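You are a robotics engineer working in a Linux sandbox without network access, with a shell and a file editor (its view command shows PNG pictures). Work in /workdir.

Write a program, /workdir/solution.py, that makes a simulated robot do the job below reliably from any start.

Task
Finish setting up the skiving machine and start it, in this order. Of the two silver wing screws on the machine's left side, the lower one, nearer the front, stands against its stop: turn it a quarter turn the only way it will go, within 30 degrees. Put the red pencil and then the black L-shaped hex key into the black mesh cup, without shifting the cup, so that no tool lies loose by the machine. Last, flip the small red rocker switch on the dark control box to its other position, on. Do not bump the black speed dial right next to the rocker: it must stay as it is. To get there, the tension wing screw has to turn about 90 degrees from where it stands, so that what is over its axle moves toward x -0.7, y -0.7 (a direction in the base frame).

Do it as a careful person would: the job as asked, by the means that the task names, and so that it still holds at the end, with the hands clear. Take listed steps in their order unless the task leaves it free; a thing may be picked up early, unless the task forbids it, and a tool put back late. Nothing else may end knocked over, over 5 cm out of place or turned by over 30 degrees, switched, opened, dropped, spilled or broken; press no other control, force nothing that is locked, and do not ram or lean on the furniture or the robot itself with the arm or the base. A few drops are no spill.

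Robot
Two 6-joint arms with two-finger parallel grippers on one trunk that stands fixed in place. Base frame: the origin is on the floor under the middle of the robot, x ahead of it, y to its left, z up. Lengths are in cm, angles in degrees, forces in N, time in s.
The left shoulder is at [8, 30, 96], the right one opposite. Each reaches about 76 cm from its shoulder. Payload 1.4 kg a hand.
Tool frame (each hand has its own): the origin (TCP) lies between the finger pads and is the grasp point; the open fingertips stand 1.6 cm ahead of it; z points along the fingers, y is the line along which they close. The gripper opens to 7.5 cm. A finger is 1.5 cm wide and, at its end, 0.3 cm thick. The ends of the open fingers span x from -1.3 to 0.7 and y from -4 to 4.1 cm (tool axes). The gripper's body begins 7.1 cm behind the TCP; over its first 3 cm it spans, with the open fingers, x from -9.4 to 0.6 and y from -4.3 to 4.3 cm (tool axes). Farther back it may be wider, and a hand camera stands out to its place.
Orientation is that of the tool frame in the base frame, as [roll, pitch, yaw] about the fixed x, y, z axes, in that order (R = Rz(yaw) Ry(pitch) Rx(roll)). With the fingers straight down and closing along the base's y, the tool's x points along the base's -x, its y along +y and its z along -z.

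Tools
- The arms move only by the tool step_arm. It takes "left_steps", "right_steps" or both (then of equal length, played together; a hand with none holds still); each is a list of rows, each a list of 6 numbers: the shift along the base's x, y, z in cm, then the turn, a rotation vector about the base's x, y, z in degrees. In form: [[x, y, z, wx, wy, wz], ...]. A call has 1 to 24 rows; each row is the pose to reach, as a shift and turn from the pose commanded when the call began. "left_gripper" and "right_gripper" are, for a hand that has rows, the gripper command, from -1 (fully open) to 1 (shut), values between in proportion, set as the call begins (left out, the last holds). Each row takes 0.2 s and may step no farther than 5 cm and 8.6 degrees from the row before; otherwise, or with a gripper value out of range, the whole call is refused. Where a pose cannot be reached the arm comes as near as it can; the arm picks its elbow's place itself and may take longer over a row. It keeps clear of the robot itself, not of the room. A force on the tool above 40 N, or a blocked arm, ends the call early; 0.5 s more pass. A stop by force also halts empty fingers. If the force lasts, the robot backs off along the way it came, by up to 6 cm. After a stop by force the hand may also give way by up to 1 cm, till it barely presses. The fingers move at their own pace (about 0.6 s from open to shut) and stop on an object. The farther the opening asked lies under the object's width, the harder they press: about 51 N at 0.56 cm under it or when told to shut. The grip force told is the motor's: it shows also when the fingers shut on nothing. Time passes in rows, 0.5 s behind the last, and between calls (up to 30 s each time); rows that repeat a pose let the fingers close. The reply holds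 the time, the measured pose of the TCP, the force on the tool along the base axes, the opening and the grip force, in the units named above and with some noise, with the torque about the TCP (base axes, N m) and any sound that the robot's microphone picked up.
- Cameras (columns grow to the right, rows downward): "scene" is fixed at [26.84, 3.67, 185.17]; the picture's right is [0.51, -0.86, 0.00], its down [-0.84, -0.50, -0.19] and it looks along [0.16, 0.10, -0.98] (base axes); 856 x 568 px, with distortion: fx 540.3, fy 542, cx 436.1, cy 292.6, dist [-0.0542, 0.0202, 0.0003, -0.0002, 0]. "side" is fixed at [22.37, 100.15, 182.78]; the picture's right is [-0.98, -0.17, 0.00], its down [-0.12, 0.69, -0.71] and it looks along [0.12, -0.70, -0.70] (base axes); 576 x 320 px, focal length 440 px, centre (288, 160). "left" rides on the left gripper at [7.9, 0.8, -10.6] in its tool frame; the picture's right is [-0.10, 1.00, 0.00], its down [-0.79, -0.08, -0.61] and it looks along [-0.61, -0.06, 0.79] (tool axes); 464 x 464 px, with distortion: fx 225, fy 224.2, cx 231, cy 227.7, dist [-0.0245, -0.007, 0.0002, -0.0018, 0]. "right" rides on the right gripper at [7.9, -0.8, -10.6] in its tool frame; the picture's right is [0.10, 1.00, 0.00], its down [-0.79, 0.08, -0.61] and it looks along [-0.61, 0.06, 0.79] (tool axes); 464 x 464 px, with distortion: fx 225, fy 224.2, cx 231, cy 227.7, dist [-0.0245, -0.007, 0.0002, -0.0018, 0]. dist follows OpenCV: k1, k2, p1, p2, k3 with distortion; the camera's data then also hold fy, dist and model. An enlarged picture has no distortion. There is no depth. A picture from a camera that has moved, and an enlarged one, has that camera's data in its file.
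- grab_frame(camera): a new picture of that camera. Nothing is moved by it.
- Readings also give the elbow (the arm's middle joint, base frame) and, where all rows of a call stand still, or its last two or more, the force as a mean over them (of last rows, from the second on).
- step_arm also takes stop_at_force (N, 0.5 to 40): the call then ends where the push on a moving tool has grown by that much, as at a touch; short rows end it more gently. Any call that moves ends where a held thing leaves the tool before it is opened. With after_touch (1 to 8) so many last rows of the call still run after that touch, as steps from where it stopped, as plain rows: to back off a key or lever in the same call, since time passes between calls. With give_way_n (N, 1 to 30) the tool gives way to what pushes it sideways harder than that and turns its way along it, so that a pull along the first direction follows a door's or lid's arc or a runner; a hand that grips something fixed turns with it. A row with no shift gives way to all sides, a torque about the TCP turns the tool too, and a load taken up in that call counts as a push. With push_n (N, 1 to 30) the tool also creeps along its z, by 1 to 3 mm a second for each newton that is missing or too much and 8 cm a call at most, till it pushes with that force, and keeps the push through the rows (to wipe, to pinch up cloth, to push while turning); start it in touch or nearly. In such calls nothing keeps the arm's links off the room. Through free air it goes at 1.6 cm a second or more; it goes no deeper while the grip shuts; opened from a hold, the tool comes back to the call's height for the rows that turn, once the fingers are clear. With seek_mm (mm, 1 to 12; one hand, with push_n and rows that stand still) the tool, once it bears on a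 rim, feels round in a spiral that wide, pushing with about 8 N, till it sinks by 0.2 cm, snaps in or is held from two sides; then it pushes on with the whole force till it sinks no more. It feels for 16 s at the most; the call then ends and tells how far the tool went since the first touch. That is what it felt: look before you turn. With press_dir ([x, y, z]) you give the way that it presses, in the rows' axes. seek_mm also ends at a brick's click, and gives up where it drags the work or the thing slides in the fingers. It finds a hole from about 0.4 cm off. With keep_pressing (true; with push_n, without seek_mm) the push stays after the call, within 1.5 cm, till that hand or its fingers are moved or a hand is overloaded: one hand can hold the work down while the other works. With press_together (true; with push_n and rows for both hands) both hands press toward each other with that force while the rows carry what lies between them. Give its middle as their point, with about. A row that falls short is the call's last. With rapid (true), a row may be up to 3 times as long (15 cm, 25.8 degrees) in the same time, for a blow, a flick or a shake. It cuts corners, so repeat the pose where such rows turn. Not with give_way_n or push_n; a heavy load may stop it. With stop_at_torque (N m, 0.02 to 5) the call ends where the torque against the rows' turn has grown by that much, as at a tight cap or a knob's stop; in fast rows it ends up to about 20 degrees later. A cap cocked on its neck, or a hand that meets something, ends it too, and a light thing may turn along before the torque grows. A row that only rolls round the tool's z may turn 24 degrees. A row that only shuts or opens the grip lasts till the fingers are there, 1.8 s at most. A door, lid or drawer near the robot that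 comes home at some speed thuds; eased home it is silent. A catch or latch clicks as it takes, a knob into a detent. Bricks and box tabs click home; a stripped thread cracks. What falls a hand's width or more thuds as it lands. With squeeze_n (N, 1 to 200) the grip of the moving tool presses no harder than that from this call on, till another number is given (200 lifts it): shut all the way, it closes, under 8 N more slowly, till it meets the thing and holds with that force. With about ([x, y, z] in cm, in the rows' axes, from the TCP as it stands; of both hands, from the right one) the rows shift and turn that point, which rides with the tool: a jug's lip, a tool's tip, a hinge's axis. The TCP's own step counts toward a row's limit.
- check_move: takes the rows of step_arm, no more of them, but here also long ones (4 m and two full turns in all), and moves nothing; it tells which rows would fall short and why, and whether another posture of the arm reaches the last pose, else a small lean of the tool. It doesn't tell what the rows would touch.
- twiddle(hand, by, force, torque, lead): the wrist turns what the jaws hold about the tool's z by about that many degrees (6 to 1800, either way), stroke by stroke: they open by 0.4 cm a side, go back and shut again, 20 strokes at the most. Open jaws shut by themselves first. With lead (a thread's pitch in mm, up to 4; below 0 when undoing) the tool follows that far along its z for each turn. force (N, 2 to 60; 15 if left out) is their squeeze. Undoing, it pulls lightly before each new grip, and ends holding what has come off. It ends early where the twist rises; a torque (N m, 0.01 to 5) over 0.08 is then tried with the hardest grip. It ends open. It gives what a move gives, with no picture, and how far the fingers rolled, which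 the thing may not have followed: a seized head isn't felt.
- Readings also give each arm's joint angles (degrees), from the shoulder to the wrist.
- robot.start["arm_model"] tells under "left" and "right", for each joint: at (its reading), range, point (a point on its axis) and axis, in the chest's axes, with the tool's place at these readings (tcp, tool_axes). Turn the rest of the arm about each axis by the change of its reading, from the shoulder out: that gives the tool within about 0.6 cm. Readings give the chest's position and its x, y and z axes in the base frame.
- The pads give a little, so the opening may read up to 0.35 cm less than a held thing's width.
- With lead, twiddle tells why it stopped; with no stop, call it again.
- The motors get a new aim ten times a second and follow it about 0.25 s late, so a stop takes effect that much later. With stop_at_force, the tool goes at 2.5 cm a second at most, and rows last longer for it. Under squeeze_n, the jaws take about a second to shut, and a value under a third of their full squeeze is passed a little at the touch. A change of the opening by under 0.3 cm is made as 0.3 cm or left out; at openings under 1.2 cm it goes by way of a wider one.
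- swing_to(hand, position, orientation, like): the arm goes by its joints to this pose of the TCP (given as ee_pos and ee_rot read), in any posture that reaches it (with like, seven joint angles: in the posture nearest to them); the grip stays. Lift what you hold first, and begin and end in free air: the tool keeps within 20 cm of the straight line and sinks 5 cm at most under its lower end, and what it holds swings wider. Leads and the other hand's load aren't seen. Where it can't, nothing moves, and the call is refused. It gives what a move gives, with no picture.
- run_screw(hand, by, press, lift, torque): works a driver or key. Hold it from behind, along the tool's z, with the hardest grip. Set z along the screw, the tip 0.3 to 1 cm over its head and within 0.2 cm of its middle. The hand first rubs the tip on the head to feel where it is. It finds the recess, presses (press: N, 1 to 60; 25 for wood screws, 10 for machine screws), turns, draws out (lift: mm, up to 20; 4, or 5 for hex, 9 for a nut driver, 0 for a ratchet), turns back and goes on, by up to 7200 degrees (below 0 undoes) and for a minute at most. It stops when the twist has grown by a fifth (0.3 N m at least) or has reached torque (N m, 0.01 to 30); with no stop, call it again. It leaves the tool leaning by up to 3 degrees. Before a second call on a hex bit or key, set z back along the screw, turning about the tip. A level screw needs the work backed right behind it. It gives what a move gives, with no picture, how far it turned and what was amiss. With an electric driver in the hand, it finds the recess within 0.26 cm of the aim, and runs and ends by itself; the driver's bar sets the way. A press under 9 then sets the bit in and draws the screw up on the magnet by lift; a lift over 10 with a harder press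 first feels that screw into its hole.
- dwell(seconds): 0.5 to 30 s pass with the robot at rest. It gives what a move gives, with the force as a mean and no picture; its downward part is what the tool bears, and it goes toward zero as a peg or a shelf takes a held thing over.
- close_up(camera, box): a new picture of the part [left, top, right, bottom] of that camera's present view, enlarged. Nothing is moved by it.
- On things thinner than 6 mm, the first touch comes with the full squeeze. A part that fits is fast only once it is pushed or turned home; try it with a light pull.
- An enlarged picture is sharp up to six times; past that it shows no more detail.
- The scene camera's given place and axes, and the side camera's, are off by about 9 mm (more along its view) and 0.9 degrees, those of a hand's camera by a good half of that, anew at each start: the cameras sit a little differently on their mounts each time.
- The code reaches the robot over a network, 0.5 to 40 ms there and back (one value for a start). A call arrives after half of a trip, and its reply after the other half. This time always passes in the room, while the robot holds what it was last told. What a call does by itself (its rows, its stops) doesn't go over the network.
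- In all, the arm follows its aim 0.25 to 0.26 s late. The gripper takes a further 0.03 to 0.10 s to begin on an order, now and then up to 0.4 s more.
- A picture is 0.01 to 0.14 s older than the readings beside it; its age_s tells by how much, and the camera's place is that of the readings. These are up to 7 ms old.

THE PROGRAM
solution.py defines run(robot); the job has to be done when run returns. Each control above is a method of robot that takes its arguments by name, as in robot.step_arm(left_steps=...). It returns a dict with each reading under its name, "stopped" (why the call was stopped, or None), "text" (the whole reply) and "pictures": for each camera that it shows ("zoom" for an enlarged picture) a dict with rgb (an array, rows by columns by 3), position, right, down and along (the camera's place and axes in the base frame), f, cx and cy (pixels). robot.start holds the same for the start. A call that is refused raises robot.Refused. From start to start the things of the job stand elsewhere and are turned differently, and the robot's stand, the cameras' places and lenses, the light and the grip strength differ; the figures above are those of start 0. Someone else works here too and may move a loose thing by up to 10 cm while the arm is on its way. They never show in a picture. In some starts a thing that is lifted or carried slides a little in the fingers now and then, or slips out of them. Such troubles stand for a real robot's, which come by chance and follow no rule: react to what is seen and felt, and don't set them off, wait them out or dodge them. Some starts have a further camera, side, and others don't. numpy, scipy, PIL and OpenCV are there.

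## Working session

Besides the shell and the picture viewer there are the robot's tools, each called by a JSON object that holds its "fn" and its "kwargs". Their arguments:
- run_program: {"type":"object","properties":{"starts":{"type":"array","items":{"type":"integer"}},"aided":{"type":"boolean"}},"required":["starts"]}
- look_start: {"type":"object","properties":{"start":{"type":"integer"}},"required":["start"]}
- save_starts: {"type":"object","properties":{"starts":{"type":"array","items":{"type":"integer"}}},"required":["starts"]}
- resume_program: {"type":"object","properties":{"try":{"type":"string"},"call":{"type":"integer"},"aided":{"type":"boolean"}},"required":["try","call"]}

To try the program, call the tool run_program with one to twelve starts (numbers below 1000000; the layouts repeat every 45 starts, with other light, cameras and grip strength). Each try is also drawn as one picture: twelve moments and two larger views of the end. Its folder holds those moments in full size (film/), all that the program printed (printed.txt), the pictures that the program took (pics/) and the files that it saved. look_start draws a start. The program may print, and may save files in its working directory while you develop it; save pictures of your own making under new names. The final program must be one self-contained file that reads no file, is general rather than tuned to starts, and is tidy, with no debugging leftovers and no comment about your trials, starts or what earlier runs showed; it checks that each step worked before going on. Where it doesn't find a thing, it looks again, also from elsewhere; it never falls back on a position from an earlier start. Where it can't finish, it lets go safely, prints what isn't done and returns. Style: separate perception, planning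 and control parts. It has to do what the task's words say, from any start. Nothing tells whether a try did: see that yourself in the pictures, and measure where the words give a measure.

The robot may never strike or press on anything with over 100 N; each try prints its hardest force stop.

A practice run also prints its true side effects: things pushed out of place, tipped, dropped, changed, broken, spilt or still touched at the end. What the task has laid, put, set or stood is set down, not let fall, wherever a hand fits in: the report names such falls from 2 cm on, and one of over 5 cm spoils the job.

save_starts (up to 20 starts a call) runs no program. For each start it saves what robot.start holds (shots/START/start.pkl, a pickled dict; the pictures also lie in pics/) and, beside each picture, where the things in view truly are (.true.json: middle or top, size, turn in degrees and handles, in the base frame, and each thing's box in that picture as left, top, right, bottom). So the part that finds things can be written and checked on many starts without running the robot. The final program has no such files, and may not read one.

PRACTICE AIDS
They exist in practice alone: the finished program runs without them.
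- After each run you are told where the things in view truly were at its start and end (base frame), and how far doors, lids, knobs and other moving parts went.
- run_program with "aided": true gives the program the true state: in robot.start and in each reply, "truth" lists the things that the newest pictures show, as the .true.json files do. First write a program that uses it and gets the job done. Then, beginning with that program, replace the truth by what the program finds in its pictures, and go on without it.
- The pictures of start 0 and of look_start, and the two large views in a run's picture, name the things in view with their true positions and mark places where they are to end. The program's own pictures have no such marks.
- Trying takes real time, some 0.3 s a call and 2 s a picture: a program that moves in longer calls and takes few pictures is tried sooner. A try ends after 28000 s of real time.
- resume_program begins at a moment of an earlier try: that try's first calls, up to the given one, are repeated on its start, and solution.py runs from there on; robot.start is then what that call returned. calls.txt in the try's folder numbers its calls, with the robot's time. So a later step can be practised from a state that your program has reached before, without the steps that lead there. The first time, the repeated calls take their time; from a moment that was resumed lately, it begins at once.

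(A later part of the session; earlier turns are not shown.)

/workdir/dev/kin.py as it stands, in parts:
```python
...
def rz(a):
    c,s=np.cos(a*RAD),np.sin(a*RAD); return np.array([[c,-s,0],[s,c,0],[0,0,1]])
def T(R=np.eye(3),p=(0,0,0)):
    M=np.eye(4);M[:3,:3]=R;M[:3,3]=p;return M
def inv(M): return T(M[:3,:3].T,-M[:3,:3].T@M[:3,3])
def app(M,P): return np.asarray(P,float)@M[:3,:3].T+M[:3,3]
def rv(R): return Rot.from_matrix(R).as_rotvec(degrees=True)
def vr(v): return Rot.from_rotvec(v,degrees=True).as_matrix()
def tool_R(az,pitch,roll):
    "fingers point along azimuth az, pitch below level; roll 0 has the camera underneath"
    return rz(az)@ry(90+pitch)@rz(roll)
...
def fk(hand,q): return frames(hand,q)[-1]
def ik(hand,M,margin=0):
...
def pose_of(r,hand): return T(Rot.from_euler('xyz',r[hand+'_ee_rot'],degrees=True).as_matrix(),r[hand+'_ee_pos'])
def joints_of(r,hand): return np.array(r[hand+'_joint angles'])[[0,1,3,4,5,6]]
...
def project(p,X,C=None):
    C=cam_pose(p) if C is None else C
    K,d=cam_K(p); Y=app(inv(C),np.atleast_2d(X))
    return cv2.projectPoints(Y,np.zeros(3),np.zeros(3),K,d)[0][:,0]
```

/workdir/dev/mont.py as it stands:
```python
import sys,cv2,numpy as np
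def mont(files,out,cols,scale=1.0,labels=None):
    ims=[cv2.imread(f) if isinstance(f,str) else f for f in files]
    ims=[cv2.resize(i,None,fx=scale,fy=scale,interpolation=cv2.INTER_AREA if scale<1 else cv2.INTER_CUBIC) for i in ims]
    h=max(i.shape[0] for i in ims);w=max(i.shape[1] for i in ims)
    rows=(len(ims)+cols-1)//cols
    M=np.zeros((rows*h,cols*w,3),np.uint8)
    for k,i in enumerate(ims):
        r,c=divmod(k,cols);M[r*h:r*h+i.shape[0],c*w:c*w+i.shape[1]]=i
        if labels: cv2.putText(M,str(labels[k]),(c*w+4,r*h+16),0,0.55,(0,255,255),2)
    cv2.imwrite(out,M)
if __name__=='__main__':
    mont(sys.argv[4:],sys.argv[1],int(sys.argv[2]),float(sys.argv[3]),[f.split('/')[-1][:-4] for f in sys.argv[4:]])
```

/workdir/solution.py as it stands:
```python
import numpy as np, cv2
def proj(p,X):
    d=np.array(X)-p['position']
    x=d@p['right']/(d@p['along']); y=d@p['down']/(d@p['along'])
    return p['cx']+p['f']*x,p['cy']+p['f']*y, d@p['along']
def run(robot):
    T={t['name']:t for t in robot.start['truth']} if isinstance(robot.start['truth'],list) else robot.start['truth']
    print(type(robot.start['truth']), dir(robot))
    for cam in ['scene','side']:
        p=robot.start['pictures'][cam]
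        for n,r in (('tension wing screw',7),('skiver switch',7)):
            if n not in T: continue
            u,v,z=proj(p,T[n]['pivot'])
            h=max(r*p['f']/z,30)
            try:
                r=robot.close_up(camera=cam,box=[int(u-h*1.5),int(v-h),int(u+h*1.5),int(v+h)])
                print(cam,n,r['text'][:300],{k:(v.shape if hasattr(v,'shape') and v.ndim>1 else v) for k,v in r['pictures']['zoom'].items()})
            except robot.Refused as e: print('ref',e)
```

```bash
cd /workdir; cat > dev/base.py <<'E'
import pickle
LOG=[]
class Arm:
    def __init__(s,robot,hand):
        s.robot=robot;s.hand=hand;s.r=robot.start;s.cmd=pose_of(s.r,hand)
    @property
    def pose(s): return pose_of(s.r,s.hand)
    @property
    def q(s): return joints_of(s.r,s.hand)
    def play(s,poses,grip=None,**kw):
        for i in range(0,len(poses),24):
            ch=poses[i:i+24]
            rows=[[float(v) for v in (*(M[:3,3]-s.cmd[:3,3]),*rv(M[:3,:3]@s.cmd[:3,:3].T))] for M in ch]
            a={s.hand+'_steps':rows,**kw}
            if grip is not None: a[s.hand+'_gripper']=grip
            s.r=s.robot.step_arm(**a); s.cmd=ch[-1]
            LOG.append(dict(kind='move',hand=s.hand,cmd=s.cmd,kw=kw,r={k:v for k,v in s.r.items() if k not in('pictures','truth')},pics=list(s.r.get('pictures',{}))))
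            if s.r['stopped']: print('STOP',s.r['stopped']); break
        return s.r
    def joint_to(s,M,step=3,**kw):
        a,b=ik(s.hand,s.cmd),ik(s.hand,M)
        assert a is not None and b is not None,(a,b)
        n=1
        while True:
            P=[fk(s.hand,a+(b-a)*k/n) for k in range(n+1)]
            if all(np.linalg.norm(x[:3,3]-y[:3,3])<step and np.linalg.norm(rv(x[:3,:3]@y[:3,:3].T))<step*2.2 for x,y in zip(P,P[1:])): break
            n+=1
        return s.play(P[1:]+[M],**kw)
    def line_to(s,M,step=2,**kw):
        d=M[:3,3]-s.cmd[:3,3];w=rv(M[:3,:3]@s.cmd[:3,:3].T)
        n=int(max(np.linalg.norm(d)/step,np.linalg.norm(w)/(step*2.5)))+1
        return s.play([T(vr(w*k/n)@s.cmd[:3,:3],s.cmd[:3,3]+d*k/n) for k in range(1,n+1)],**kw)
    def grip(s,g,**kw): return s.play([s.cmd]*4,grip=g,**kw)
def keep(r,tag,arm=None):
    p=list(r['pictures'].values())[0]
    LOG.append(dict(kind='pic',tag=tag,cam=list(r['pictures'])[0],pic=p,truth=r.get('truth'),r={k:v for k,v in (arm.r if arm else r).items() if k not in('pictures','truth')}))
    return p
def zoom_at(robot,cam,p,X,rad,tag,arm=None):
    u,v=project(p,X)[0]; z=(np.array(X)-p['position'])@p['along']; H,W=p['rgb'].shape[:2]
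    h=min(rad*p['f']/z,H/2-1); w=min(h*W/H,W/2-1)
    u=np.clip(u,w,W-w); v=np.clip(v,h,H-h)
    return keep(robot.close_up(camera=cam,box=[int(u-w),int(v-h),int(u+w),int(v+h)]),tag,arm)
def run(robot):
    try: main(robot)
    finally: pickle.dump(LOG,open('log.pkl','wb'))
E
cat > dev/e1.py <<'E'
def main(robot):
    L=Arm(robot,'left'); sc=robot.start['pictures']['scene']
    r=L.play([L.cmd]*3); print(r['text']); print(list(r))
    g=robot.grab_frame(camera='left'); print(g['text'],list(g)); keep(g,'h0',L)
    P=np.array([38,38,102.])
    for k,(az,pitch,roll,grip) in enumerate([(0,90,0,-1),(0,90,0,1),(0,90,90,1),(0,90,90,-1),(0,90,-90,-1),(0,90,-90,1)]):
        L.joint_to(T(tool_R(az,pitch,roll),P),grip=grip); L.grip(grip)
        zoom_at(robot,'scene',sc,app(L.pose,(-2,0,-6)),10,f'g{k}',L)
        zoom_at(robot,'scene',sc,app(L.pose,(-1,0,-1)),4.5,f't{k}',L)
        if k<2:
            keep(robot.grab_frame(camera='left'),f'h{k}',L)
    for i,d in enumerate([(.2,0,0)]*6+[(-.2,0,0)]*6+[(0,.2,0)]*6+[(0,-.2,0)]*6+[(0,0,.2)]*6+[(0,0,-.2)]*6):
        L.line_to(T(p=d)@L.cmd)
E
cat dev/kin.py dev/base.py dev/e1.py > solution.py
```

```text
(no output)
```

{"fn": "run_program", "kwargs": {"starts": [4]}}

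```text
start 4: the program crashed; ended at 1 s after 2 calls; force stops 0; side effects: none; picture: runs/004_start4/film.png
truly, at the start (base frame, cm): tension wing screw middle [75.9, 14.5, 83.3], turned to -180.0 degrees (shut -180.0, open 180.0); pencil middle [28.5, 15.3, 78.4], turned -128.0 degrees; pen pot middle [32.0, -12.1, 82.9], turned -1.0 degrees; hex key middle [21.9, -0.6, 78.2], turned 14.0 degrees; skiver switch middle [53.2, -32.3, 83.1], turned to 9.0 degrees (shut 9.0, open -9.0); speed dial middle [53.0, -37.4, 83.4], turned to -45.0 degrees (shut -45.0, open 45.0); brown leather middle [46.4, 27.8, 78.4], turned to -0.0 degrees (shut 0.0, open 80.0); tan leather pocket middle [49.5, 28.0, 78.4], turned -86.0 degrees; brown leather middle [52.5, 28.2, 78.4], turned to -0.0 degrees (shut 0.0, open 80.0); chestnut leather offcut middle [48.4, -20.0, 78.1], turned -140.0 degrees; brown leather middle [56.5, 28.9, 78.4], turned to -0.0 degrees (shut 0.0, open 80.0); chestnut trial strip middle [51.0, 17.5, 78.1], turned -94.0 degrees; chestnut leather pocket middle [59.5, 28.5, 78.4], turned -97.0 degrees; brown leather middle [62.5, 28.1, 78.4], turned to -0.0 degrees (shut 0.0, open 80.0); tan leather offcut middle [46.9, 8.0, 78.1], turned -60.0 degrees; roller tilt knob middle [60.9, 12.3, 82.9], turned to 0.0 degrees (shut -180.0, open 180.0)
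truly, at the end (base frame, cm): tension wing screw middle [75.9, 14.5, 83.3], turned to -180.0 degrees (shut -180.0, open 180.0); pencil middle [28.5, 15.3, 78.4], turned -128.0 degrees; pen pot middle [32.0, -12.1, 82.9], turned -1.0 degrees; hex key middle [21.9, -0.6, 78.2], turned 14.0 degrees; skiver switch middle [53.2, -32.3, 83.1], turned to 9.0 degrees (shut 9.0, open -9.0); speed dial middle [53.0, -37.4, 83.4], turned to -45.0 degrees (shut -45.0, open 45.0); brown leather middle [46.4, 27.8, 78.4], turned to -0.0 degrees (shut 0.0, open 80.0); tan leather pocket middle [49.5, 28.0, 78.4], turned -86.0 degrees; brown leather middle [52.5, 28.2, 78.4], turned to -0.0 degrees (shut 0.0, open 80.0); chestnut leather offcut middle [48.4, -20.0, 78.1], turned -140.0 degrees; brown leather middle [56.5, 28.9, 78.4], turned to -0.0 degrees (shut 0.0, open 80.0); chestnut trial strip middle [51.0, 17.5, 78.1], turned -94.0 degrees; chestnut leather pocket middle [59.5, 28.5, 78.4], turned -97.0 degrees; brown leather middle [62.5, 28.1, 78.4], turned to -0.0 degrees (shut 0.0, open 80.0); tan leather offcut middle [46.9, 8.0, 78.1], turned -60.0 degrees; roller tilt knob middle [60.9, 12.3, 82.9], turned to 0.0 degrees (shut -180.0, open 180.0)
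truly, parts that move: tension wing screw turns from -180 (shut) to 180 (open) degrees: -180 at the start, -180 to -180 on the way, -180 at the end; skiver switch turns from 9 (shut) to -9 (open) degrees: 9 at the start, 9 to 9 on the way, 9 at the end; speed dial turns from -45 (shut) to 45 (open) degrees: -45 at the start, -45 to -45 on the way, -45 at the end; brown leather turns from 0 (shut) to 80 (open) degrees: -0 at the start, -0 to -0 on the way, -0 at the end; brown leather turns from 0 (shut) to 80 (open) degrees: -0 at the start, -0 to -0 on the way, -0 at the end; brown leather turns from 0 (shut) to 80 (open) degrees: -0 at the start, -0 to -0 on the way, -0 at the end; brown leather turns from 0 (shut) to 80 (open) degrees: -0 at the start, -0 to -0 on the way, -0 at the end; roller tilt knob turns from -180 (shut) to 180 (open) degrees: 0 at the start, 0 to 0 on the way, 0 at the end
t: 1.2
left_ee_pos: [39.69, 30.16, 88.52]
left_ee_rot: [179.6, 0.1, 179.8]
left_force: [0.1, 0.1, -0.6]
left_mean force: [0.12, 0.13, 0.15]
left_wrist_torque: [0.0, 0.02, -0.01]
left_grip_width: 7.5
left_grip_force: 0.0
left_joint angles: [0.0, 26.6, 0.0, 93.3, 60.0, 90.4, -0.2]
left_elbow: [19.79, 29.99, 119.59]
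right_ee_pos: [39.74, -30.11, 88.33]
right_ee_rot: [-179.6, 0.2, -179.7]
right_force: [1.0, -1.1, -0.5]
right_mean force: [0.14, -0.2, 0.01]
right_wrist_torque: [0.0, 0.01, 0.01]
right_grip_width: 7.5
right_grip_force: 0.0
right_joint angles: [0.0, 26.7, 0.0, 93.5, 59.5, 90.4, -0.3]
right_elbow: [19.92, -30.0, 119.6]
left joints allow a turn about the tool's z of: [120.0, -120.0]
chest position: [-0.0, 0.01, 95.99]
chest axes: [[1.0, 0.0, 0.0], [0.0, 1.0, 0.0], [0.0, 0.0, 1.0]]
['stopped', 'text', 't', 'left_ee_pos', 'left_ee_rot', 'left_force', 'left_mean force', 'left_wrist_torque', 'left_grip_width', 'left_grip_force', 'left_joint angles', 'left_elbow', 'right_ee_pos', 'right_ee_rot', 'right_force', 'right_mean force', 'right_wrist_torque', 'right_grip_width', 'right_grip_force', 'right_joint angles', 'right_elbow', "left joints allow a turn about the tool's z of", 'chest position', 'chest axes', 'pictures']
taken ['stopped', 'text', 'taken', 'pictures']
Traceback (most recent call last):
  File "solution.py", line 99, in run
    try: main(robot)
         ~~~~^^^^^^^
  File "solution.py", line 107, in main
    L.joint_to(T(tool_R(az,pitch,roll),P),grip=grip); L.grip(grip)
    ~~~~~~~~~~^^^^^^^^^^^^^^^^^^^^^^^^^^^^^^^^^^^^^^
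  File "solution.py", line 77, in joint_to
    assert a is not None and b is not None,(a,b)
           ^^^^^^^^^^^^^^^^^^^^^^^^^^^^^^^
AssertionError: (array([-2.80676368e-02,  2.66244593e+01,  9.33526473e+01,  5.99213020e+01,
        9.03995988e+01, -2.28072836e-01]), None)
```

```bash
cd /workdir; python3 -c "
import pickle
print([ (e['kind'],e.get('pics')) for e in pickle.load(open('runs/004_start4/log.pkl','rb'))])"; ls runs/004_start4/pics; sed -i 's/P=np.array(\[38,38,102.\])/P=np.array([36,38,96.])/; s/print(r\[.text.\]); print(list(r))/pass/' dev/e1.py; cat dev/kin.py dev/base.py dev/e1.py > solution.py; python3 -c "
import sys; sys.path.insert(0,'dev')
from kin import *
for r in (0,90,-90): print(ik('left',T(tool_R(0,90,r),(36,38,96))))"
```

```text
[('move', []), ('pic', None)]
000_left.json
000_left.png
000_right.json
000_right.png
000_scene.json
000_scene.png
000_side.json
000_side.png
002_left.json
002_left.png
[-13.09189306  17.91670286  88.31974958  73.76354757  90.
 -13.09189306]
[ -6.84277341   6.72240955 102.01576767  71.26182278  90.
 -96.84277341]
[-22.456939    11.59945685  96.32357183  72.07697132  90.
  67.543061  ]
```

{"fn": "run_program", "kwargs": {"starts": [4], "aided": true}}

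```text
start 4: the program ran to its end; ended at 51 s after 65 calls; force stops 0; side effects: none; picture: runs/005_start4/film.png
truly, at the start (base frame, cm): tension wing screw middle [75.9, 14.5, 83.3], turned to -180.0 degrees (shut -180.0, open 180.0); pencil middle [28.5, 15.3, 78.4], turned -128.0 degrees; pen pot middle [32.0, -12.1, 82.9], turned -1.0 degrees; hex key middle [21.9, -0.6, 78.2], turned 14.0 degrees; skiver switch middle [53.2, -32.3, 83.1], turned to 9.0 degrees (shut 9.0, open -9.0); speed dial middle [53.0, -37.4, 83.4], turned to -45.0 degrees (shut -45.0, open 45.0); brown leather middle [46.4, 27.8, 78.4], turned to -0.0 degrees (shut 0.0, open 80.0); tan leather pocket middle [49.5, 28.0, 78.4], turned -86.0 degrees; brown leather middle [52.5, 28.2, 78.4], turned to -0.0 degrees (shut 0.0, open 80.0); chestnut leather offcut middle [48.4, -20.0, 78.1], turned -140.0 degrees; brown leather middle [56.5, 28.9, 78.4], turned to -0.0 degrees (shut 0.0, open 80.0); chestnut trial strip middle [51.0, 17.5, 78.1], turned -94.0 degrees; chestnut leather pocket middle [59.5, 28.5, 78.4], turned -97.0 degrees; brown leather middle [62.5, 28.1, 78.4], turned to -0.0 degrees (shut 0.0, open 80.0); tan leather offcut middle [46.9, 8.0, 78.1], turned -60.0 degrees; roller tilt knob middle [60.9, 12.3, 82.9], turned to 0.0 degrees (shut -180.0, open 180.0)
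truly, at the end (base frame, cm): tension wing screw middle [75.9, 14.5, 83.3], turned to -180.0 degrees (shut -180.0, open 180.0); pencil middle [28.5, 15.3, 78.4], turned -128.0 degrees; pen pot middle [32.0, -12.1, 82.9], turned -1.0 degrees; hex key middle [21.9, -0.6, 78.2], turned 14.0 degrees; skiver switch middle [53.2, -32.3, 83.1], turned to 9.0 degrees (shut 9.0, open -9.0); speed dial middle [53.0, -37.4, 83.4], turned to -45.0 degrees (shut -45.0, open 45.0); chestnut leather offcut middle [48.4, -20.0, 78.1], turned -140.0 degrees; brown leather middle [46.4, 27.8, 78.4], turned to -0.0 degrees (shut 0.0, open 80.0); tan leather pocket middle [49.5, 28.0, 78.4], turned -86.0 degrees; brown leather middle [52.5, 28.2, 78.4], turned to -0.0 degrees (shut 0.0, open 80.0); brown leather middle [56.5, 28.9, 78.4], turned to -0.0 degrees (shut 0.0, open 80.0); spindle feed knob middle [60.8, -10.5, 80.8], turned to 0.0 degrees (shut -180.0, open 180.0); hand wheel middle [70.0, -27.0, 84.6], turned to 0.0 degrees (shut 0.0, open 360.0); chestnut lining panel middle [50.5, 58.5, 78.4], turned -95.0 degrees; burnishing wheel middle [63.0, -50.8, 87.5], turned to 0.0 degrees (shut 0.0, open 360.0); chestnut leather pocket middle [59.5, 28.5, 78.4], turned -97.0 degrees
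truly, parts that move: tension wing screw turns from -180 (shut) to 180 (open) degrees: -180 at the start, -180 to -180 on the way, -180 at the end; skiver switch turns from 9 (shut) to -9 (open) degrees: 9 at the start, 9 to 9 on the way, 9 at the end; speed dial turns from -45 (shut) to 45 (open) degrees: -45 at the start, -45 to -45 on the way, -45 at the end; brown leather turns from 0 (shut) to 80 (open) degrees: -0 at the start, -0 to -0 on the way, -0 at the end; brown leather turns from 0 (shut) to 80 (open) degrees: -0 at the start, -0 to -0 on the way, -0 at the end; brown leather turns from 0 (shut) to 80 (open) degrees: -0 at the start, -0 to -0 on the way, -0 at the end; brown leather turns from 0 (shut) to 80 (open) degrees: -0 at the start, -0 to -0 on the way, -0 at the end; roller tilt knob turns from -180 (shut) to 180 (open) degrees: 0 at the start, 0 to 0 on the way, 0 at the end
taken ['stopped', 'text', 'taken', 'truth', 'pictures']
```

```bash
cd /workdir; cat > dev/show.py <<'E'
import sys,pickle; sys.path.insert(0,'/workdir/dev')
from mont import mont
def load(run): return pickle.load(open(f'/workdir/runs/{run}/log.pkl','rb'))
def pics(run): return {e['tag']:e for e in load(run) if e['kind']=='pic'}
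if __name__=='__main__':
    P=pics(sys.argv[1]); tags=sys.argv[4:] or list(P)
    mont([P[t]['pic']['rgb'][...,::-1].copy() for t in tags],'/workdir/v/a.png',int(sys.argv[2]),float(sys.argv[3]),tags)
E
python3 dev/show.py 005_start4 3 0.7 g0 g1 g2 g3 g4 g5 t0 t1 t2 t3 t4 t5; python3 - <<'E'
import sys; sys.path.insert(0,'/workdir/dev')
from kin import *; from show import *
np.set_printoptions(precision=2,suppress=True,linewidth=200)
for e in load('005_start4'):
    if e['kind']=='move':
        r=e['r']; M=pose_of(r,'left'); print(e['cmd'][:3,3],M[:3,3]-e['cmd'][:3,3],joints_of(r,'left')-ik('left',e['cmd']),r['left_force'],r['left_grip_width'])
E
```

```text
[39.69 30.15 88.52] [0.   0.01 0.  ] [ 0.03 -0.02 -0.05  0.08  0.    0.03] [0.1, 0.1, -0.6] 7.5
[36. 38. 96.] [-0.07 -0.06 -0.74] [ 0.39  0.68  0.88 -0.76  0.6   0.29] [-0.5, -0.2, -1.2] 7.5
[36. 38. 96.] [-0.06 -0.06 -0.74] [ 0.39  0.68  0.88 -0.76  0.6   0.29] [1.1, -0.9, -2.2] 7.5
[36. 38. 96.] [-0.13 -0.1  -0.51] [ 0.19  0.38  0.78 -0.46  0.2   0.29] [0.0, -0.2, -1.4] 0.0
[36. 38. 96.] [-0.12 -0.09 -0.51] [ 0.19  0.38  0.78 -0.46  0.2   0.29] [-0.4, -0.6, 0.2] 0.0
[36. 38. 96.] [-0.04  0.05 -0.22] [ 0.04  0.38  0.08 -0.06  0.2   0.34] [3.8, 0.5, -0.1] 0.0
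[36. 38. 96.] [-0.04  0.04 -0.22] [ 0.04  0.38  0.08 -0.06  0.2   0.34] [3.7, 1.2, 0.4] 0.0
[36. 38. 96.] [-0.05  0.04 -0.22] [ 0.04  0.38  0.08 -0.06  0.2   0.34] [2.0, 0.7, 0.3] 7.5
[36. 38. 96.] [-0.05  0.04 -0.22] [ 0.04  0.38  0.08 -0.06  0.2   0.34] [2.2, 0.5, 0.3] 7.5
[34.25 37.15 96.01] [-0.24 -0.19  0.01] [ 0.23 -0.8   0.86 -0.26  0.1  -0.36] [-3.2, -2.5, -1.4] 7.5
[36. 38. 96.] [-0.14 -0.23  0.02] [ 0.36 -0.4   0.48  0.02  0.1  -0.34] [-2.7, -2.5, -1.8] 7.5
[36. 38. 96.] [-0.14 -0.22  0.03] [ 0.36 -0.4   0.38  0.02  0.1  -0.34] [-3.9, -2.0, -0.7] 7.5
[36. 38. 96.] [-0.14 -0.18  0.02] [ 0.26 -0.4   0.48 -0.08  0.1  -0.24] [-2.4, -1.8, -0.2] 0.0
[36. 38. 96.] [-0.13 -0.18  0.03] [ 0.26 -0.4   0.38 -0.08  0.1  -0.24] [-1.9, -0.8, -0.8] 0.0
[36.2 38.  96. ] [-0.26 -0.18  0.07] [ 0.12 -0.7   0.67 -0.06  0.1  -0.38] [-3.0, -1.5, -0.7] 0.0
[36.4 38.  96. ] [-0.21 -0.11 -0.04] [ 0.09 -0.51  0.66 -0.15  0.1  -0.31] [-4.6, -1.0, -1.3] 0.0
[36.6 38.  96. ] [-0.2  -0.08  0.04] [ 0.06 -0.61  0.66 -0.25  0.1  -0.34] [-3.6, -1.5, -1.2] 0.0
[36.8 38.  96. ] [-0.13 -0.06  0.09] [ 0.03 -0.52  0.46 -0.24  0.1  -0.27] [-4.2, -0.4, -1.9] 0.0
[37. 38. 96.] [-0.23 -0.01 -0.01] [-0.1  -0.63  0.67 -0.34  0.1  -0.3 ] [-3.6, -0.3, -1.3] 0.0
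[37.2 38.  96. ] [-0.15  0.09  0.06] [-0.23 -0.54  0.48 -0.34  0.1  -0.43] [-4.0, -1.5, -1.7] 0.0
[37. 38. 96.] [0.05 0.11 0.07] [-0.1  -0.13  0.07 -0.24  0.1  -0.3 ] [1.5, -0.7, 0.4] 0.0
[36.8 38.  96. ] [ 0.1   0.04 -0.07] [ 0.03  0.18 -0.14 -0.14  0.1  -0.17] [3.4, 1.4, 1.8] 0.0
[36.6 38.  96. ] [ 0.07  0.09 -0.25] [-0.04  0.59 -0.14 -0.05  0.1  -0.04] [4.3, 1.1, 1.6] 0.0
[36.4 38.  96. ] [ 0.13  0.02 -0.25] [ 0.09  0.69 -0.24  0.05  0.1   0.09] [5.0, 1.7, 1.6] 0.0
[36.2 38.  96. ] [ 0.12 -0.04 -0.24] [ 0.12  0.6  -0.23  0.04  0.1   0.12] [4.2, 0.9, 1.0] 0.0
[36. 38. 96.] [ 0.14 -0.08 -0.3 ] [ 0.26  0.7  -0.12 -0.08  0.1   0.26] [5.5, 0.6, 2.0] 0.0
[36.  38.2 96. ] [ 0.05 -0.14 -0.27] [ 0.28  0.53  0.08 -0.01  0.1   0.28] [1.4, 0.1, -0.6] 0.0
[36.  38.4 96. ] [-0.01 -0.17 -0.27] [ 0.31  0.36  0.29 -0.05  0.1   0.31] [2.1, 0.4, -0.8] 0.0
[36.  38.6 96. ] [-0.07 -0.19 -0.27] [ 0.33  0.19  0.4  -0.09  0.1   0.33] [-0.2, -1.3, -0.6] 0.0
[36.  38.8 96. ] [-0.09 -0.24 -0.18] [ 0.35  0.01  0.41 -0.13  0.1   0.35] [-1.6, -1.8, -1.2] 0.0
[36. 39. 96.] [-0.08 -0.15 -0.11] [ 0.27 -0.16  0.53 -0.17  0.1   0.17] [1.5, 0.3, 0.1] 0.0
[36.  39.2 96. ] [-0.1  -0.19 -0.04] [ 0.29 -0.34  0.55 -0.21  0.1   0.29] [0.3, -2.1, -0.5] 0.0
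[36. 39. 96.] [-0.1  -0.02 -0.04] [ 0.07 -0.16  0.33 -0.17  0.1  -0.13] [-1.0, -1.2, -1.7] 0.0
[36.  38.8 96. ] [-0.06  0.1  -0.05] [-0.15  0.01  0.11 -0.13  0.1  -0.35] [0.8, 1.4, 0.3] 0.0
[36.  38.6 96. ] [ 0.01  0.15 -0.05] [-0.17  0.19 -0.1  -0.09  0.1  -0.37] [1.3, 1.2, -1.1] 0.0
[36.  38.4 96. ] [ 0.04  0.21 -0.04] [-0.19  0.26 -0.31 -0.05  0.1  -0.39] [1.0, 1.5, 0.8] 0.0
[36.  38.2 96. ] [ 0.    0.22 -0.18] [-0.32  0.43 -0.12 -0.01  0.1  -0.52] [3.1, 2.4, 1.2] 0.0
[36. 38. 96.] [ 0.05  0.24 -0.16] [-0.24  0.6  -0.32  0.02  0.1  -0.44] [3.3, 2.5, -0.2] 0.0
[36.  38.  96.2] [ 0.02  0.21 -0.35] [-0.24  0.63  0.1  -0.33  0.1  -0.44] [2.8, 1.3, -0.8] 0.0
[36.  38.  96.4] [-0.11  0.1  -0.53] [-0.14  0.66  0.42 -0.38  0.1  -0.34] [-3.0, 0.2, -3.8] 0.0
[36.  38.  96.6] [-0.12  0.1  -0.55] [-0.24  0.58  0.55 -0.43  0.1  -0.34] [-0.3, 0.3, -1.4] 0.0
[36.  38.  96.8] [-0.16  0.08 -0.59] [-0.14  0.6   0.68 -0.48  0.1  -0.34] [0.0, 0.0, -1.6] 0.0
[36. 38. 97.] [-0.14  0.07 -0.55] [-0.14  0.52  0.61 -0.43  0.1  -0.34] [-0.1, -1.0, -1.6] 0.0
[36.  38.  97.2] [-0.17  0.08 -0.6 ] [-0.14  0.53  0.75 -0.48  0.1  -0.34] [0.2, 1.1, -1.9] 0.0
[36. 38. 97.] [-0.15  0.08 -0.4 ] [-0.14  0.52  0.31 -0.03  0.1  -0.34] [0.4, 1.5, -0.7] 0.0
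[36.  38.  96.8] [-0.08  0.1  -0.19] [-0.14  0.4  -0.12  0.22  0.1  -0.34] [2.9, 1.2, 1.2] 0.0
[36.  38.  96.6] [-0.06  0.11 -0.15] [-0.14  0.38 -0.15  0.17  0.1  -0.34] [3.4, 1.8, 0.9] 0.0
[36.  38.  96.4] [-0.05  0.1  -0.13] [-0.14  0.36 -0.18  0.22  0.1  -0.34] [3.5, 1.7, 2.9] 0.0
[36.  38.  96.2] [-0.03  0.12 -0.09] [-0.14  0.33 -0.2   0.17  0.1  -0.34] [2.7, 2.5, 1.4] 0.0
[36. 38. 96.] [-0.02  0.13 -0.08] [-0.14  0.4  -0.22  0.22  0.1  -0.34] [1.0, 1.2, 1.2] 0.0
```

View /workdir/v/a.png

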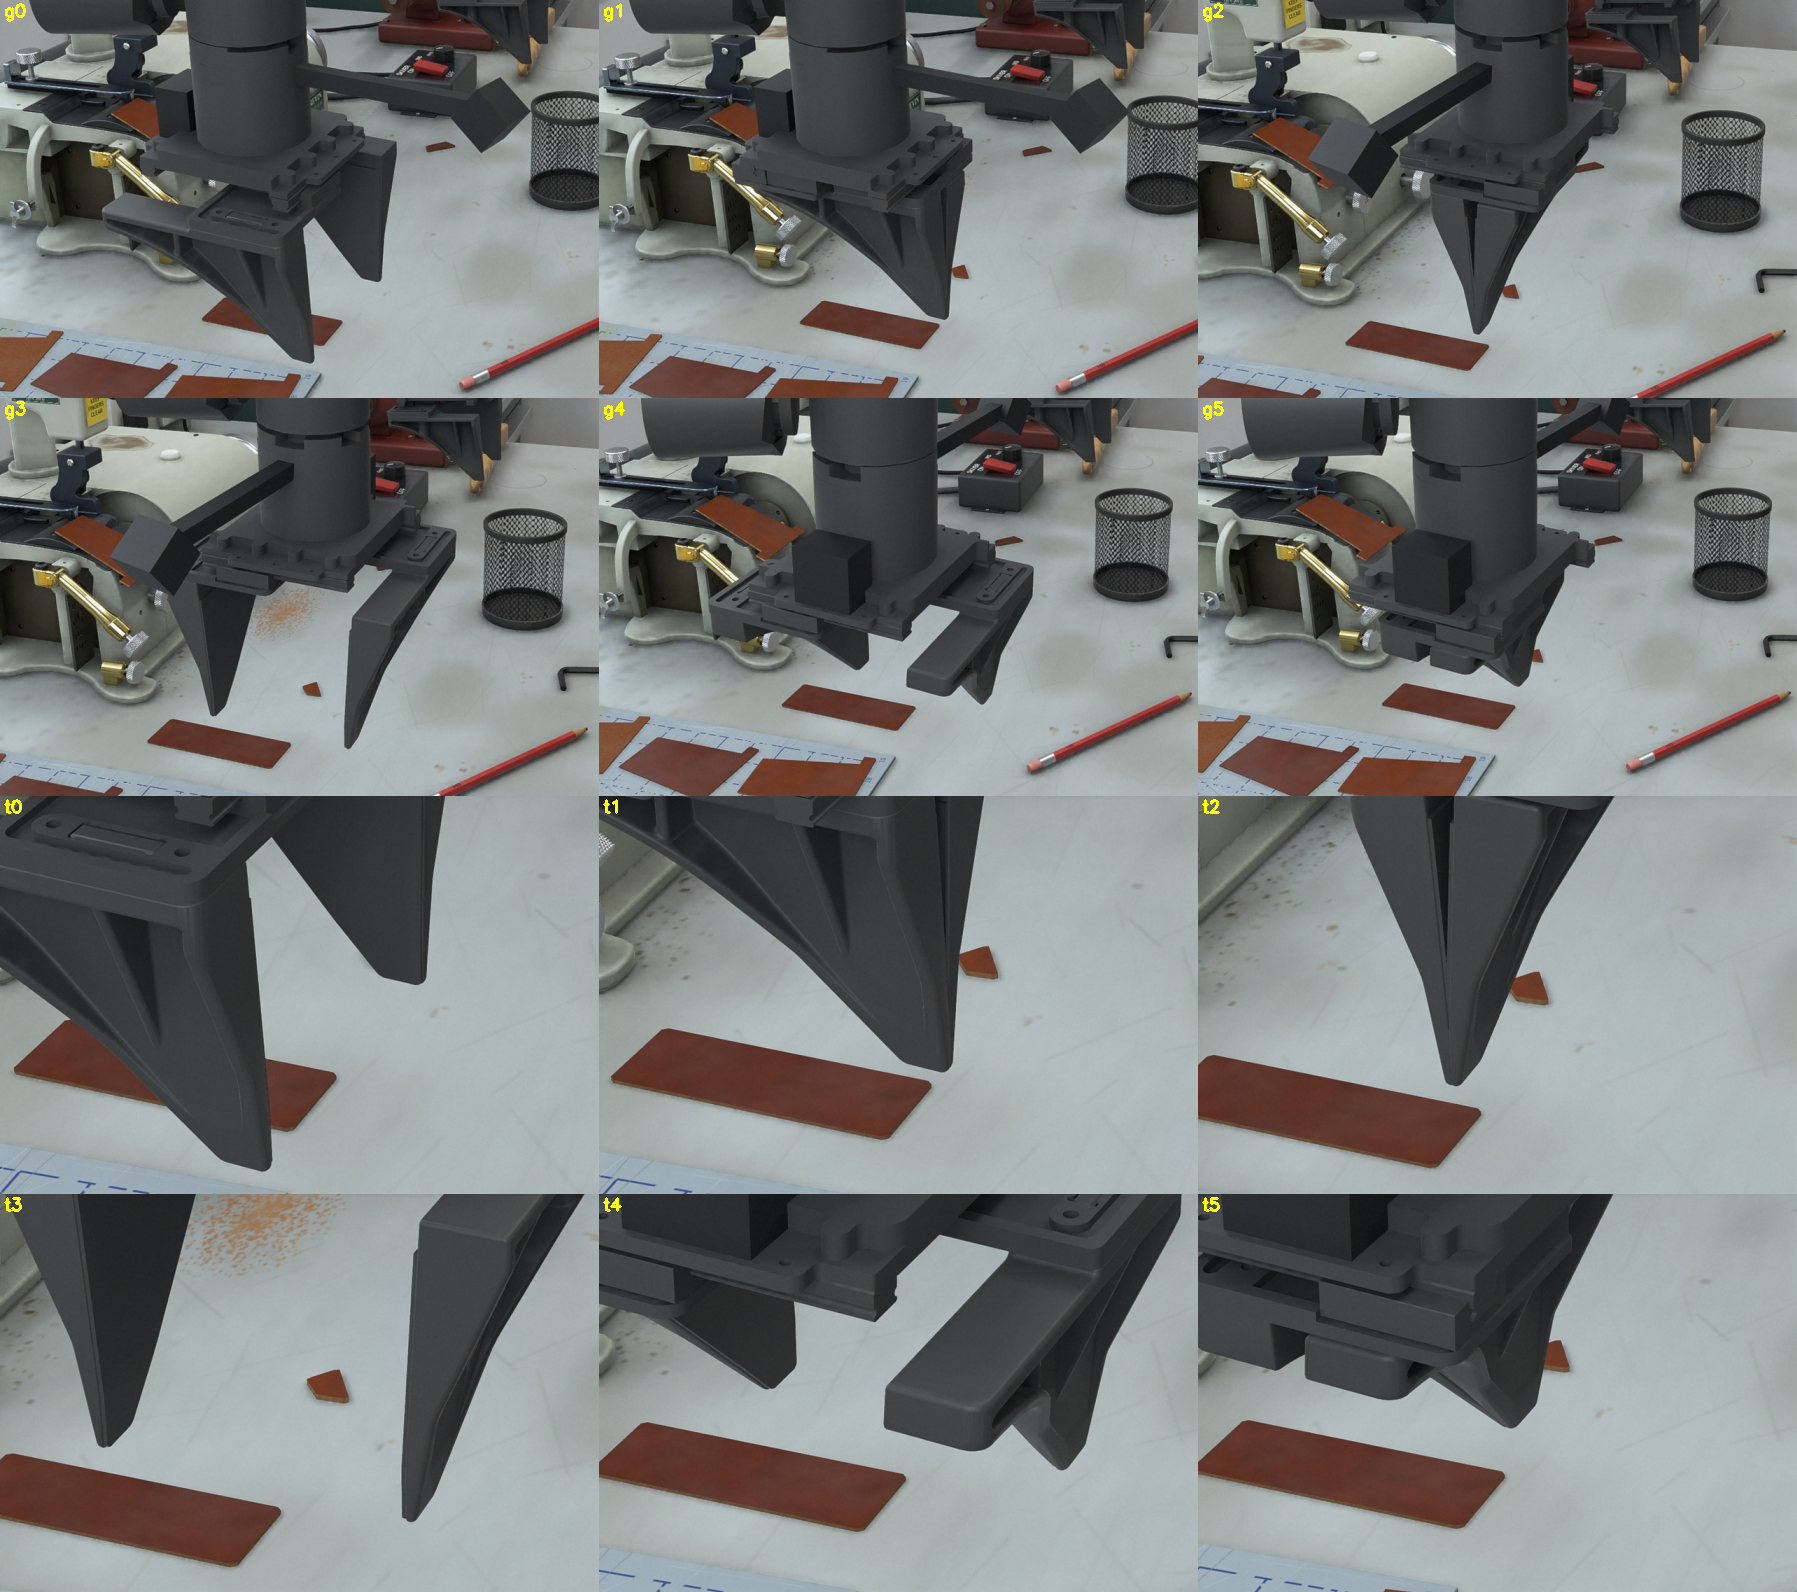

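```bash
cd /workdir; cat > dev/util.py <<'E'
import sys; sys.path.insert(0,'/workdir/dev')
from kin import *; from show import *; from mont import mont
import json,pickle
np.set_printoptions(precision=2,suppress=True,linewidth=200)
def start(s): return pickle.load(open(f'/workdir/shots/{s}/start.pkl','rb'))
def truth(s):
    th={}
    for c in ['scene','left','right','side']:
        try:
            for t in json.load(open(f'/workdir/shots/{s}/pics/000_{c}.true.json'))['things']: th.setdefault(t['name'],t)
        except FileNotFoundError: pass
    return th
def bench_from(w):
    a=w['axis']; yaw=np.degrees(np.arctan2(a[1],a[0]))+90
    return T(rz(round(yaw)),(w['pivot'][0],w['pivot'][1],0))
def bench(s): return bench_from(truth(s)['tension wing screw'])
def ortho(p,B,z,xr,yr,res,C=None):
    xs=np.arange(xr[1],xr[0],-res); ys=np.arange(yr[1],yr[0],-res)
    X,Y=np.meshgrid(xs,ys,indexing='ij'); P=app(B,np.c_[X.ravel(),Y.ravel(),np.full(X.size,z)])
    uv=project(p,P,C).reshape(*X.shape,2).astype(np.float32)
    return cv2.remap(p['rgb'][...,::-1].copy(),uv[...,0],uv[...,1],cv2.INTER_CUBIC)
def grid(im,xr,yr,res,step=10):
    for x in range(int(np.ceil(xr[0]/step)*step),int(xr[1]),step):
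        v=int((xr[1]-x)/res); cv2.line(im,(0,v),(im.shape[1],v),(0,200,255),1); cv2.putText(im,str(x),(2,v-2),0,.5,(0,0,255),2)
    for y in range(int(np.ceil(yr[0]/step)*step),int(yr[1]),step):
        u=int((yr[1]-y)/res); cv2.line(im,(u,0),(u,im.shape[0]),(0,200,255),1); cv2.putText(im,str(y),(u+2,14),0,.5,(0,0,255),2)
    return im
E
python3 - <<'E'
from sys import path; path.insert(0,'dev')
from util import *
xr,yr=(-75,45),(-105,85)
ims=[grid(ortho(start(s)['pictures']['scene'],bench(s),78,xr,yr,.13),xr,yr,.13) for s in (0,31)]
mont([i[100:800] for i in ims[:1]]+[ims[1][:800]],'v/a.png',1)
for s in range(40):
    if s==12: continue
    B=bench(s); t=truth(s); I=inv(B)
    print(s,I[:2,3],int(np.round(rv(B[:3,:3])[2])),*[app(I,t[n]['centre'])[:2] for n in('pencil','hex key','pen pot')],end=' | ' if s%2==0 else '\n')
E
```

```text
0 [-75.87   5.02] 45 [-41.08  -2.9 ] [-45.75 -19.59] [-41.58 -43.13] | 1 [-75.9 -15. ] 0 [-49.7   0.5] [-55.6 -14.1] [-42.2 -39.2]
2 [-75.87   5.02] 45 [-43.63  -9.69] [-50.2  -26.87] [-40.09 -40.66] | 3 [-75.9 -15. ] 0 [-39.4  -2.4] [-50.7 -28.9] [-29.5 -41.7]
4 [-75.9 -15. ] 0 [-47.4   0.3] [-54.  -15.6] [-43.9 -27.1] | 5 [-80.89  -0.  ] 45 [-49.71  -0.35] [-54.52 -18.88] [-46.88 -34.58]
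6 [-75.9 -15. ] 0 [-41.8  -1.2] [-49.6 -22.3] [-34.  -22.5] | 7 [-75.9 -15. ] 0 [-44.4   1.7] [-53.6 -14.8] [-42.4 -25. ]
8 [-75.9 -10. ] 0 [-31.5 -22.9] [-53.5 -29.7] [-31.5 -45.7] | 9 [-75.9 -15. ] 0 [-44.2  -2. ] [-54.3 -18.8] [-41.7 -42.9]
10 [-75.9 -15. ] 0 [-44.8  -6.1] [-54.2 -15.3] [-42.3 -37.8] | 11 [-75.94 -14.99] 45 [-40.09 -12.8 ] [-45.68 -22.2 ] [-45.89 -49.99]
13 [-75.9 -10. ] 0 [-42.9   9.1] [-51.6 -11.7] [-27.3 -20.9]
14 [-80.89 -10.04] 45 [-46.6  -10.39] [-55.08 -20.15] [-40.59 -44.55] | 15 [-75.9 -10. ] 0 [-40.2 -14.6] [-55.2 -20.5] [-32.3 -28.4]
16 [-75.87   5.02] 45 [-47.16  -3.04] [-51.69 -28.64] [-41.58 -30.55] | 17 [-80.89 -14.99] 45 [-42.    -8.34] [-50.77 -26.59] [-44.26 -47.38]
18 [-75.87   5.02] 45 [-44.76  -8.41] [-52.54 -10.68] [-49.85 -38.25] | 19 [-75.9 -10. ] 0 [-46.8  -4. ] [-54.5 -20.8] [-45.3 -32.3]
20 [-75.9 -15. ] 0 [-33.8  -7. ] [-52.8 -25.2] [-30.6 -32.1] | 21 [-75.87  -9.97] 45 [-32.31  -7.57] [-46.24 -19.23] [-44.97 -38.18]
22 [-80.89 -19.94] 45 [-36.91  -8.34] [-50.06 -17.68] [-26.52 -36.84] | 23 [-75.9 -10. ] 0 [-36.2 -15.8] [-56.1 -22.4] [-40.8 -29.9]
24 [-75.9 -15. ] 0 [-30.4 -22.6] [-45.8 -26.9] [-32.9 -41.8] | 25 [-75.87   5.02] 45 [-38.96 -16.9 ] [-53.32 -20.51] [-53.6  -40.59]
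26 [-75.9 -15. ] 0 [-46.5  -3.1] [-51.3 -29.7] [-38.4 -23.7] | 27 [-75.9 -15. ] 0 [-38.8 -11.1] [-49.  -20.7] [-33.5 -23.2]
28 [-75.9 -15. ] 0 [-27.8 -11.2] [-43.6 -22.6] [-27.8 -39. ] | 29 [-75.9 -15. ] 0 [-30.4 -13. ] [-42.7 -17.5] [-43.  -37.1]
30 [-80.89 -10.04] 45 [-35.92 -16.97] [-49.99 -26.66] [-33.02 -36.42] | 31 [-80.89 -10.04] 45 [-44.26  -4.24] [-52.54 -11.24] [-34.58 -39.81]
32 [-80.89  -0.  ] 45 [-44.05   0.21] [-54.66 -11.38] [-40.16 -22.91] | 33 [-75.87  -9.97] 45 [-26.73 -20.36] [-42.28 -26.73] [-31.82 -50.49]
34 [-75.9 -15. ] 0 [-40.6  -9.8] [-49.5 -20. ] [-44.1 -37. ] | 35 [-75.9 -15. ] 0 [-44.2   6.8] [-50.6 -17.5] [-41.2 -32. ]
36 [-75.9 -15. ] 0 [-40.9  -4.2] [-51.4 -11.2] [-33.6 -32.8] | 37 [-80.89  -0.  ] 45 [-45.04 -10.11] [-55.08 -31.75] [-31.4  -25.46]
38 [-75.9 -15. ] 0 [-42.1  -1.1] [-54.7 -13.5] [-39.8 -23. ] | 39 [-75.9 -10. ] 0 [-41.9  -0.5] [-56.5 -18. ] [-40.6 -30.7]
```

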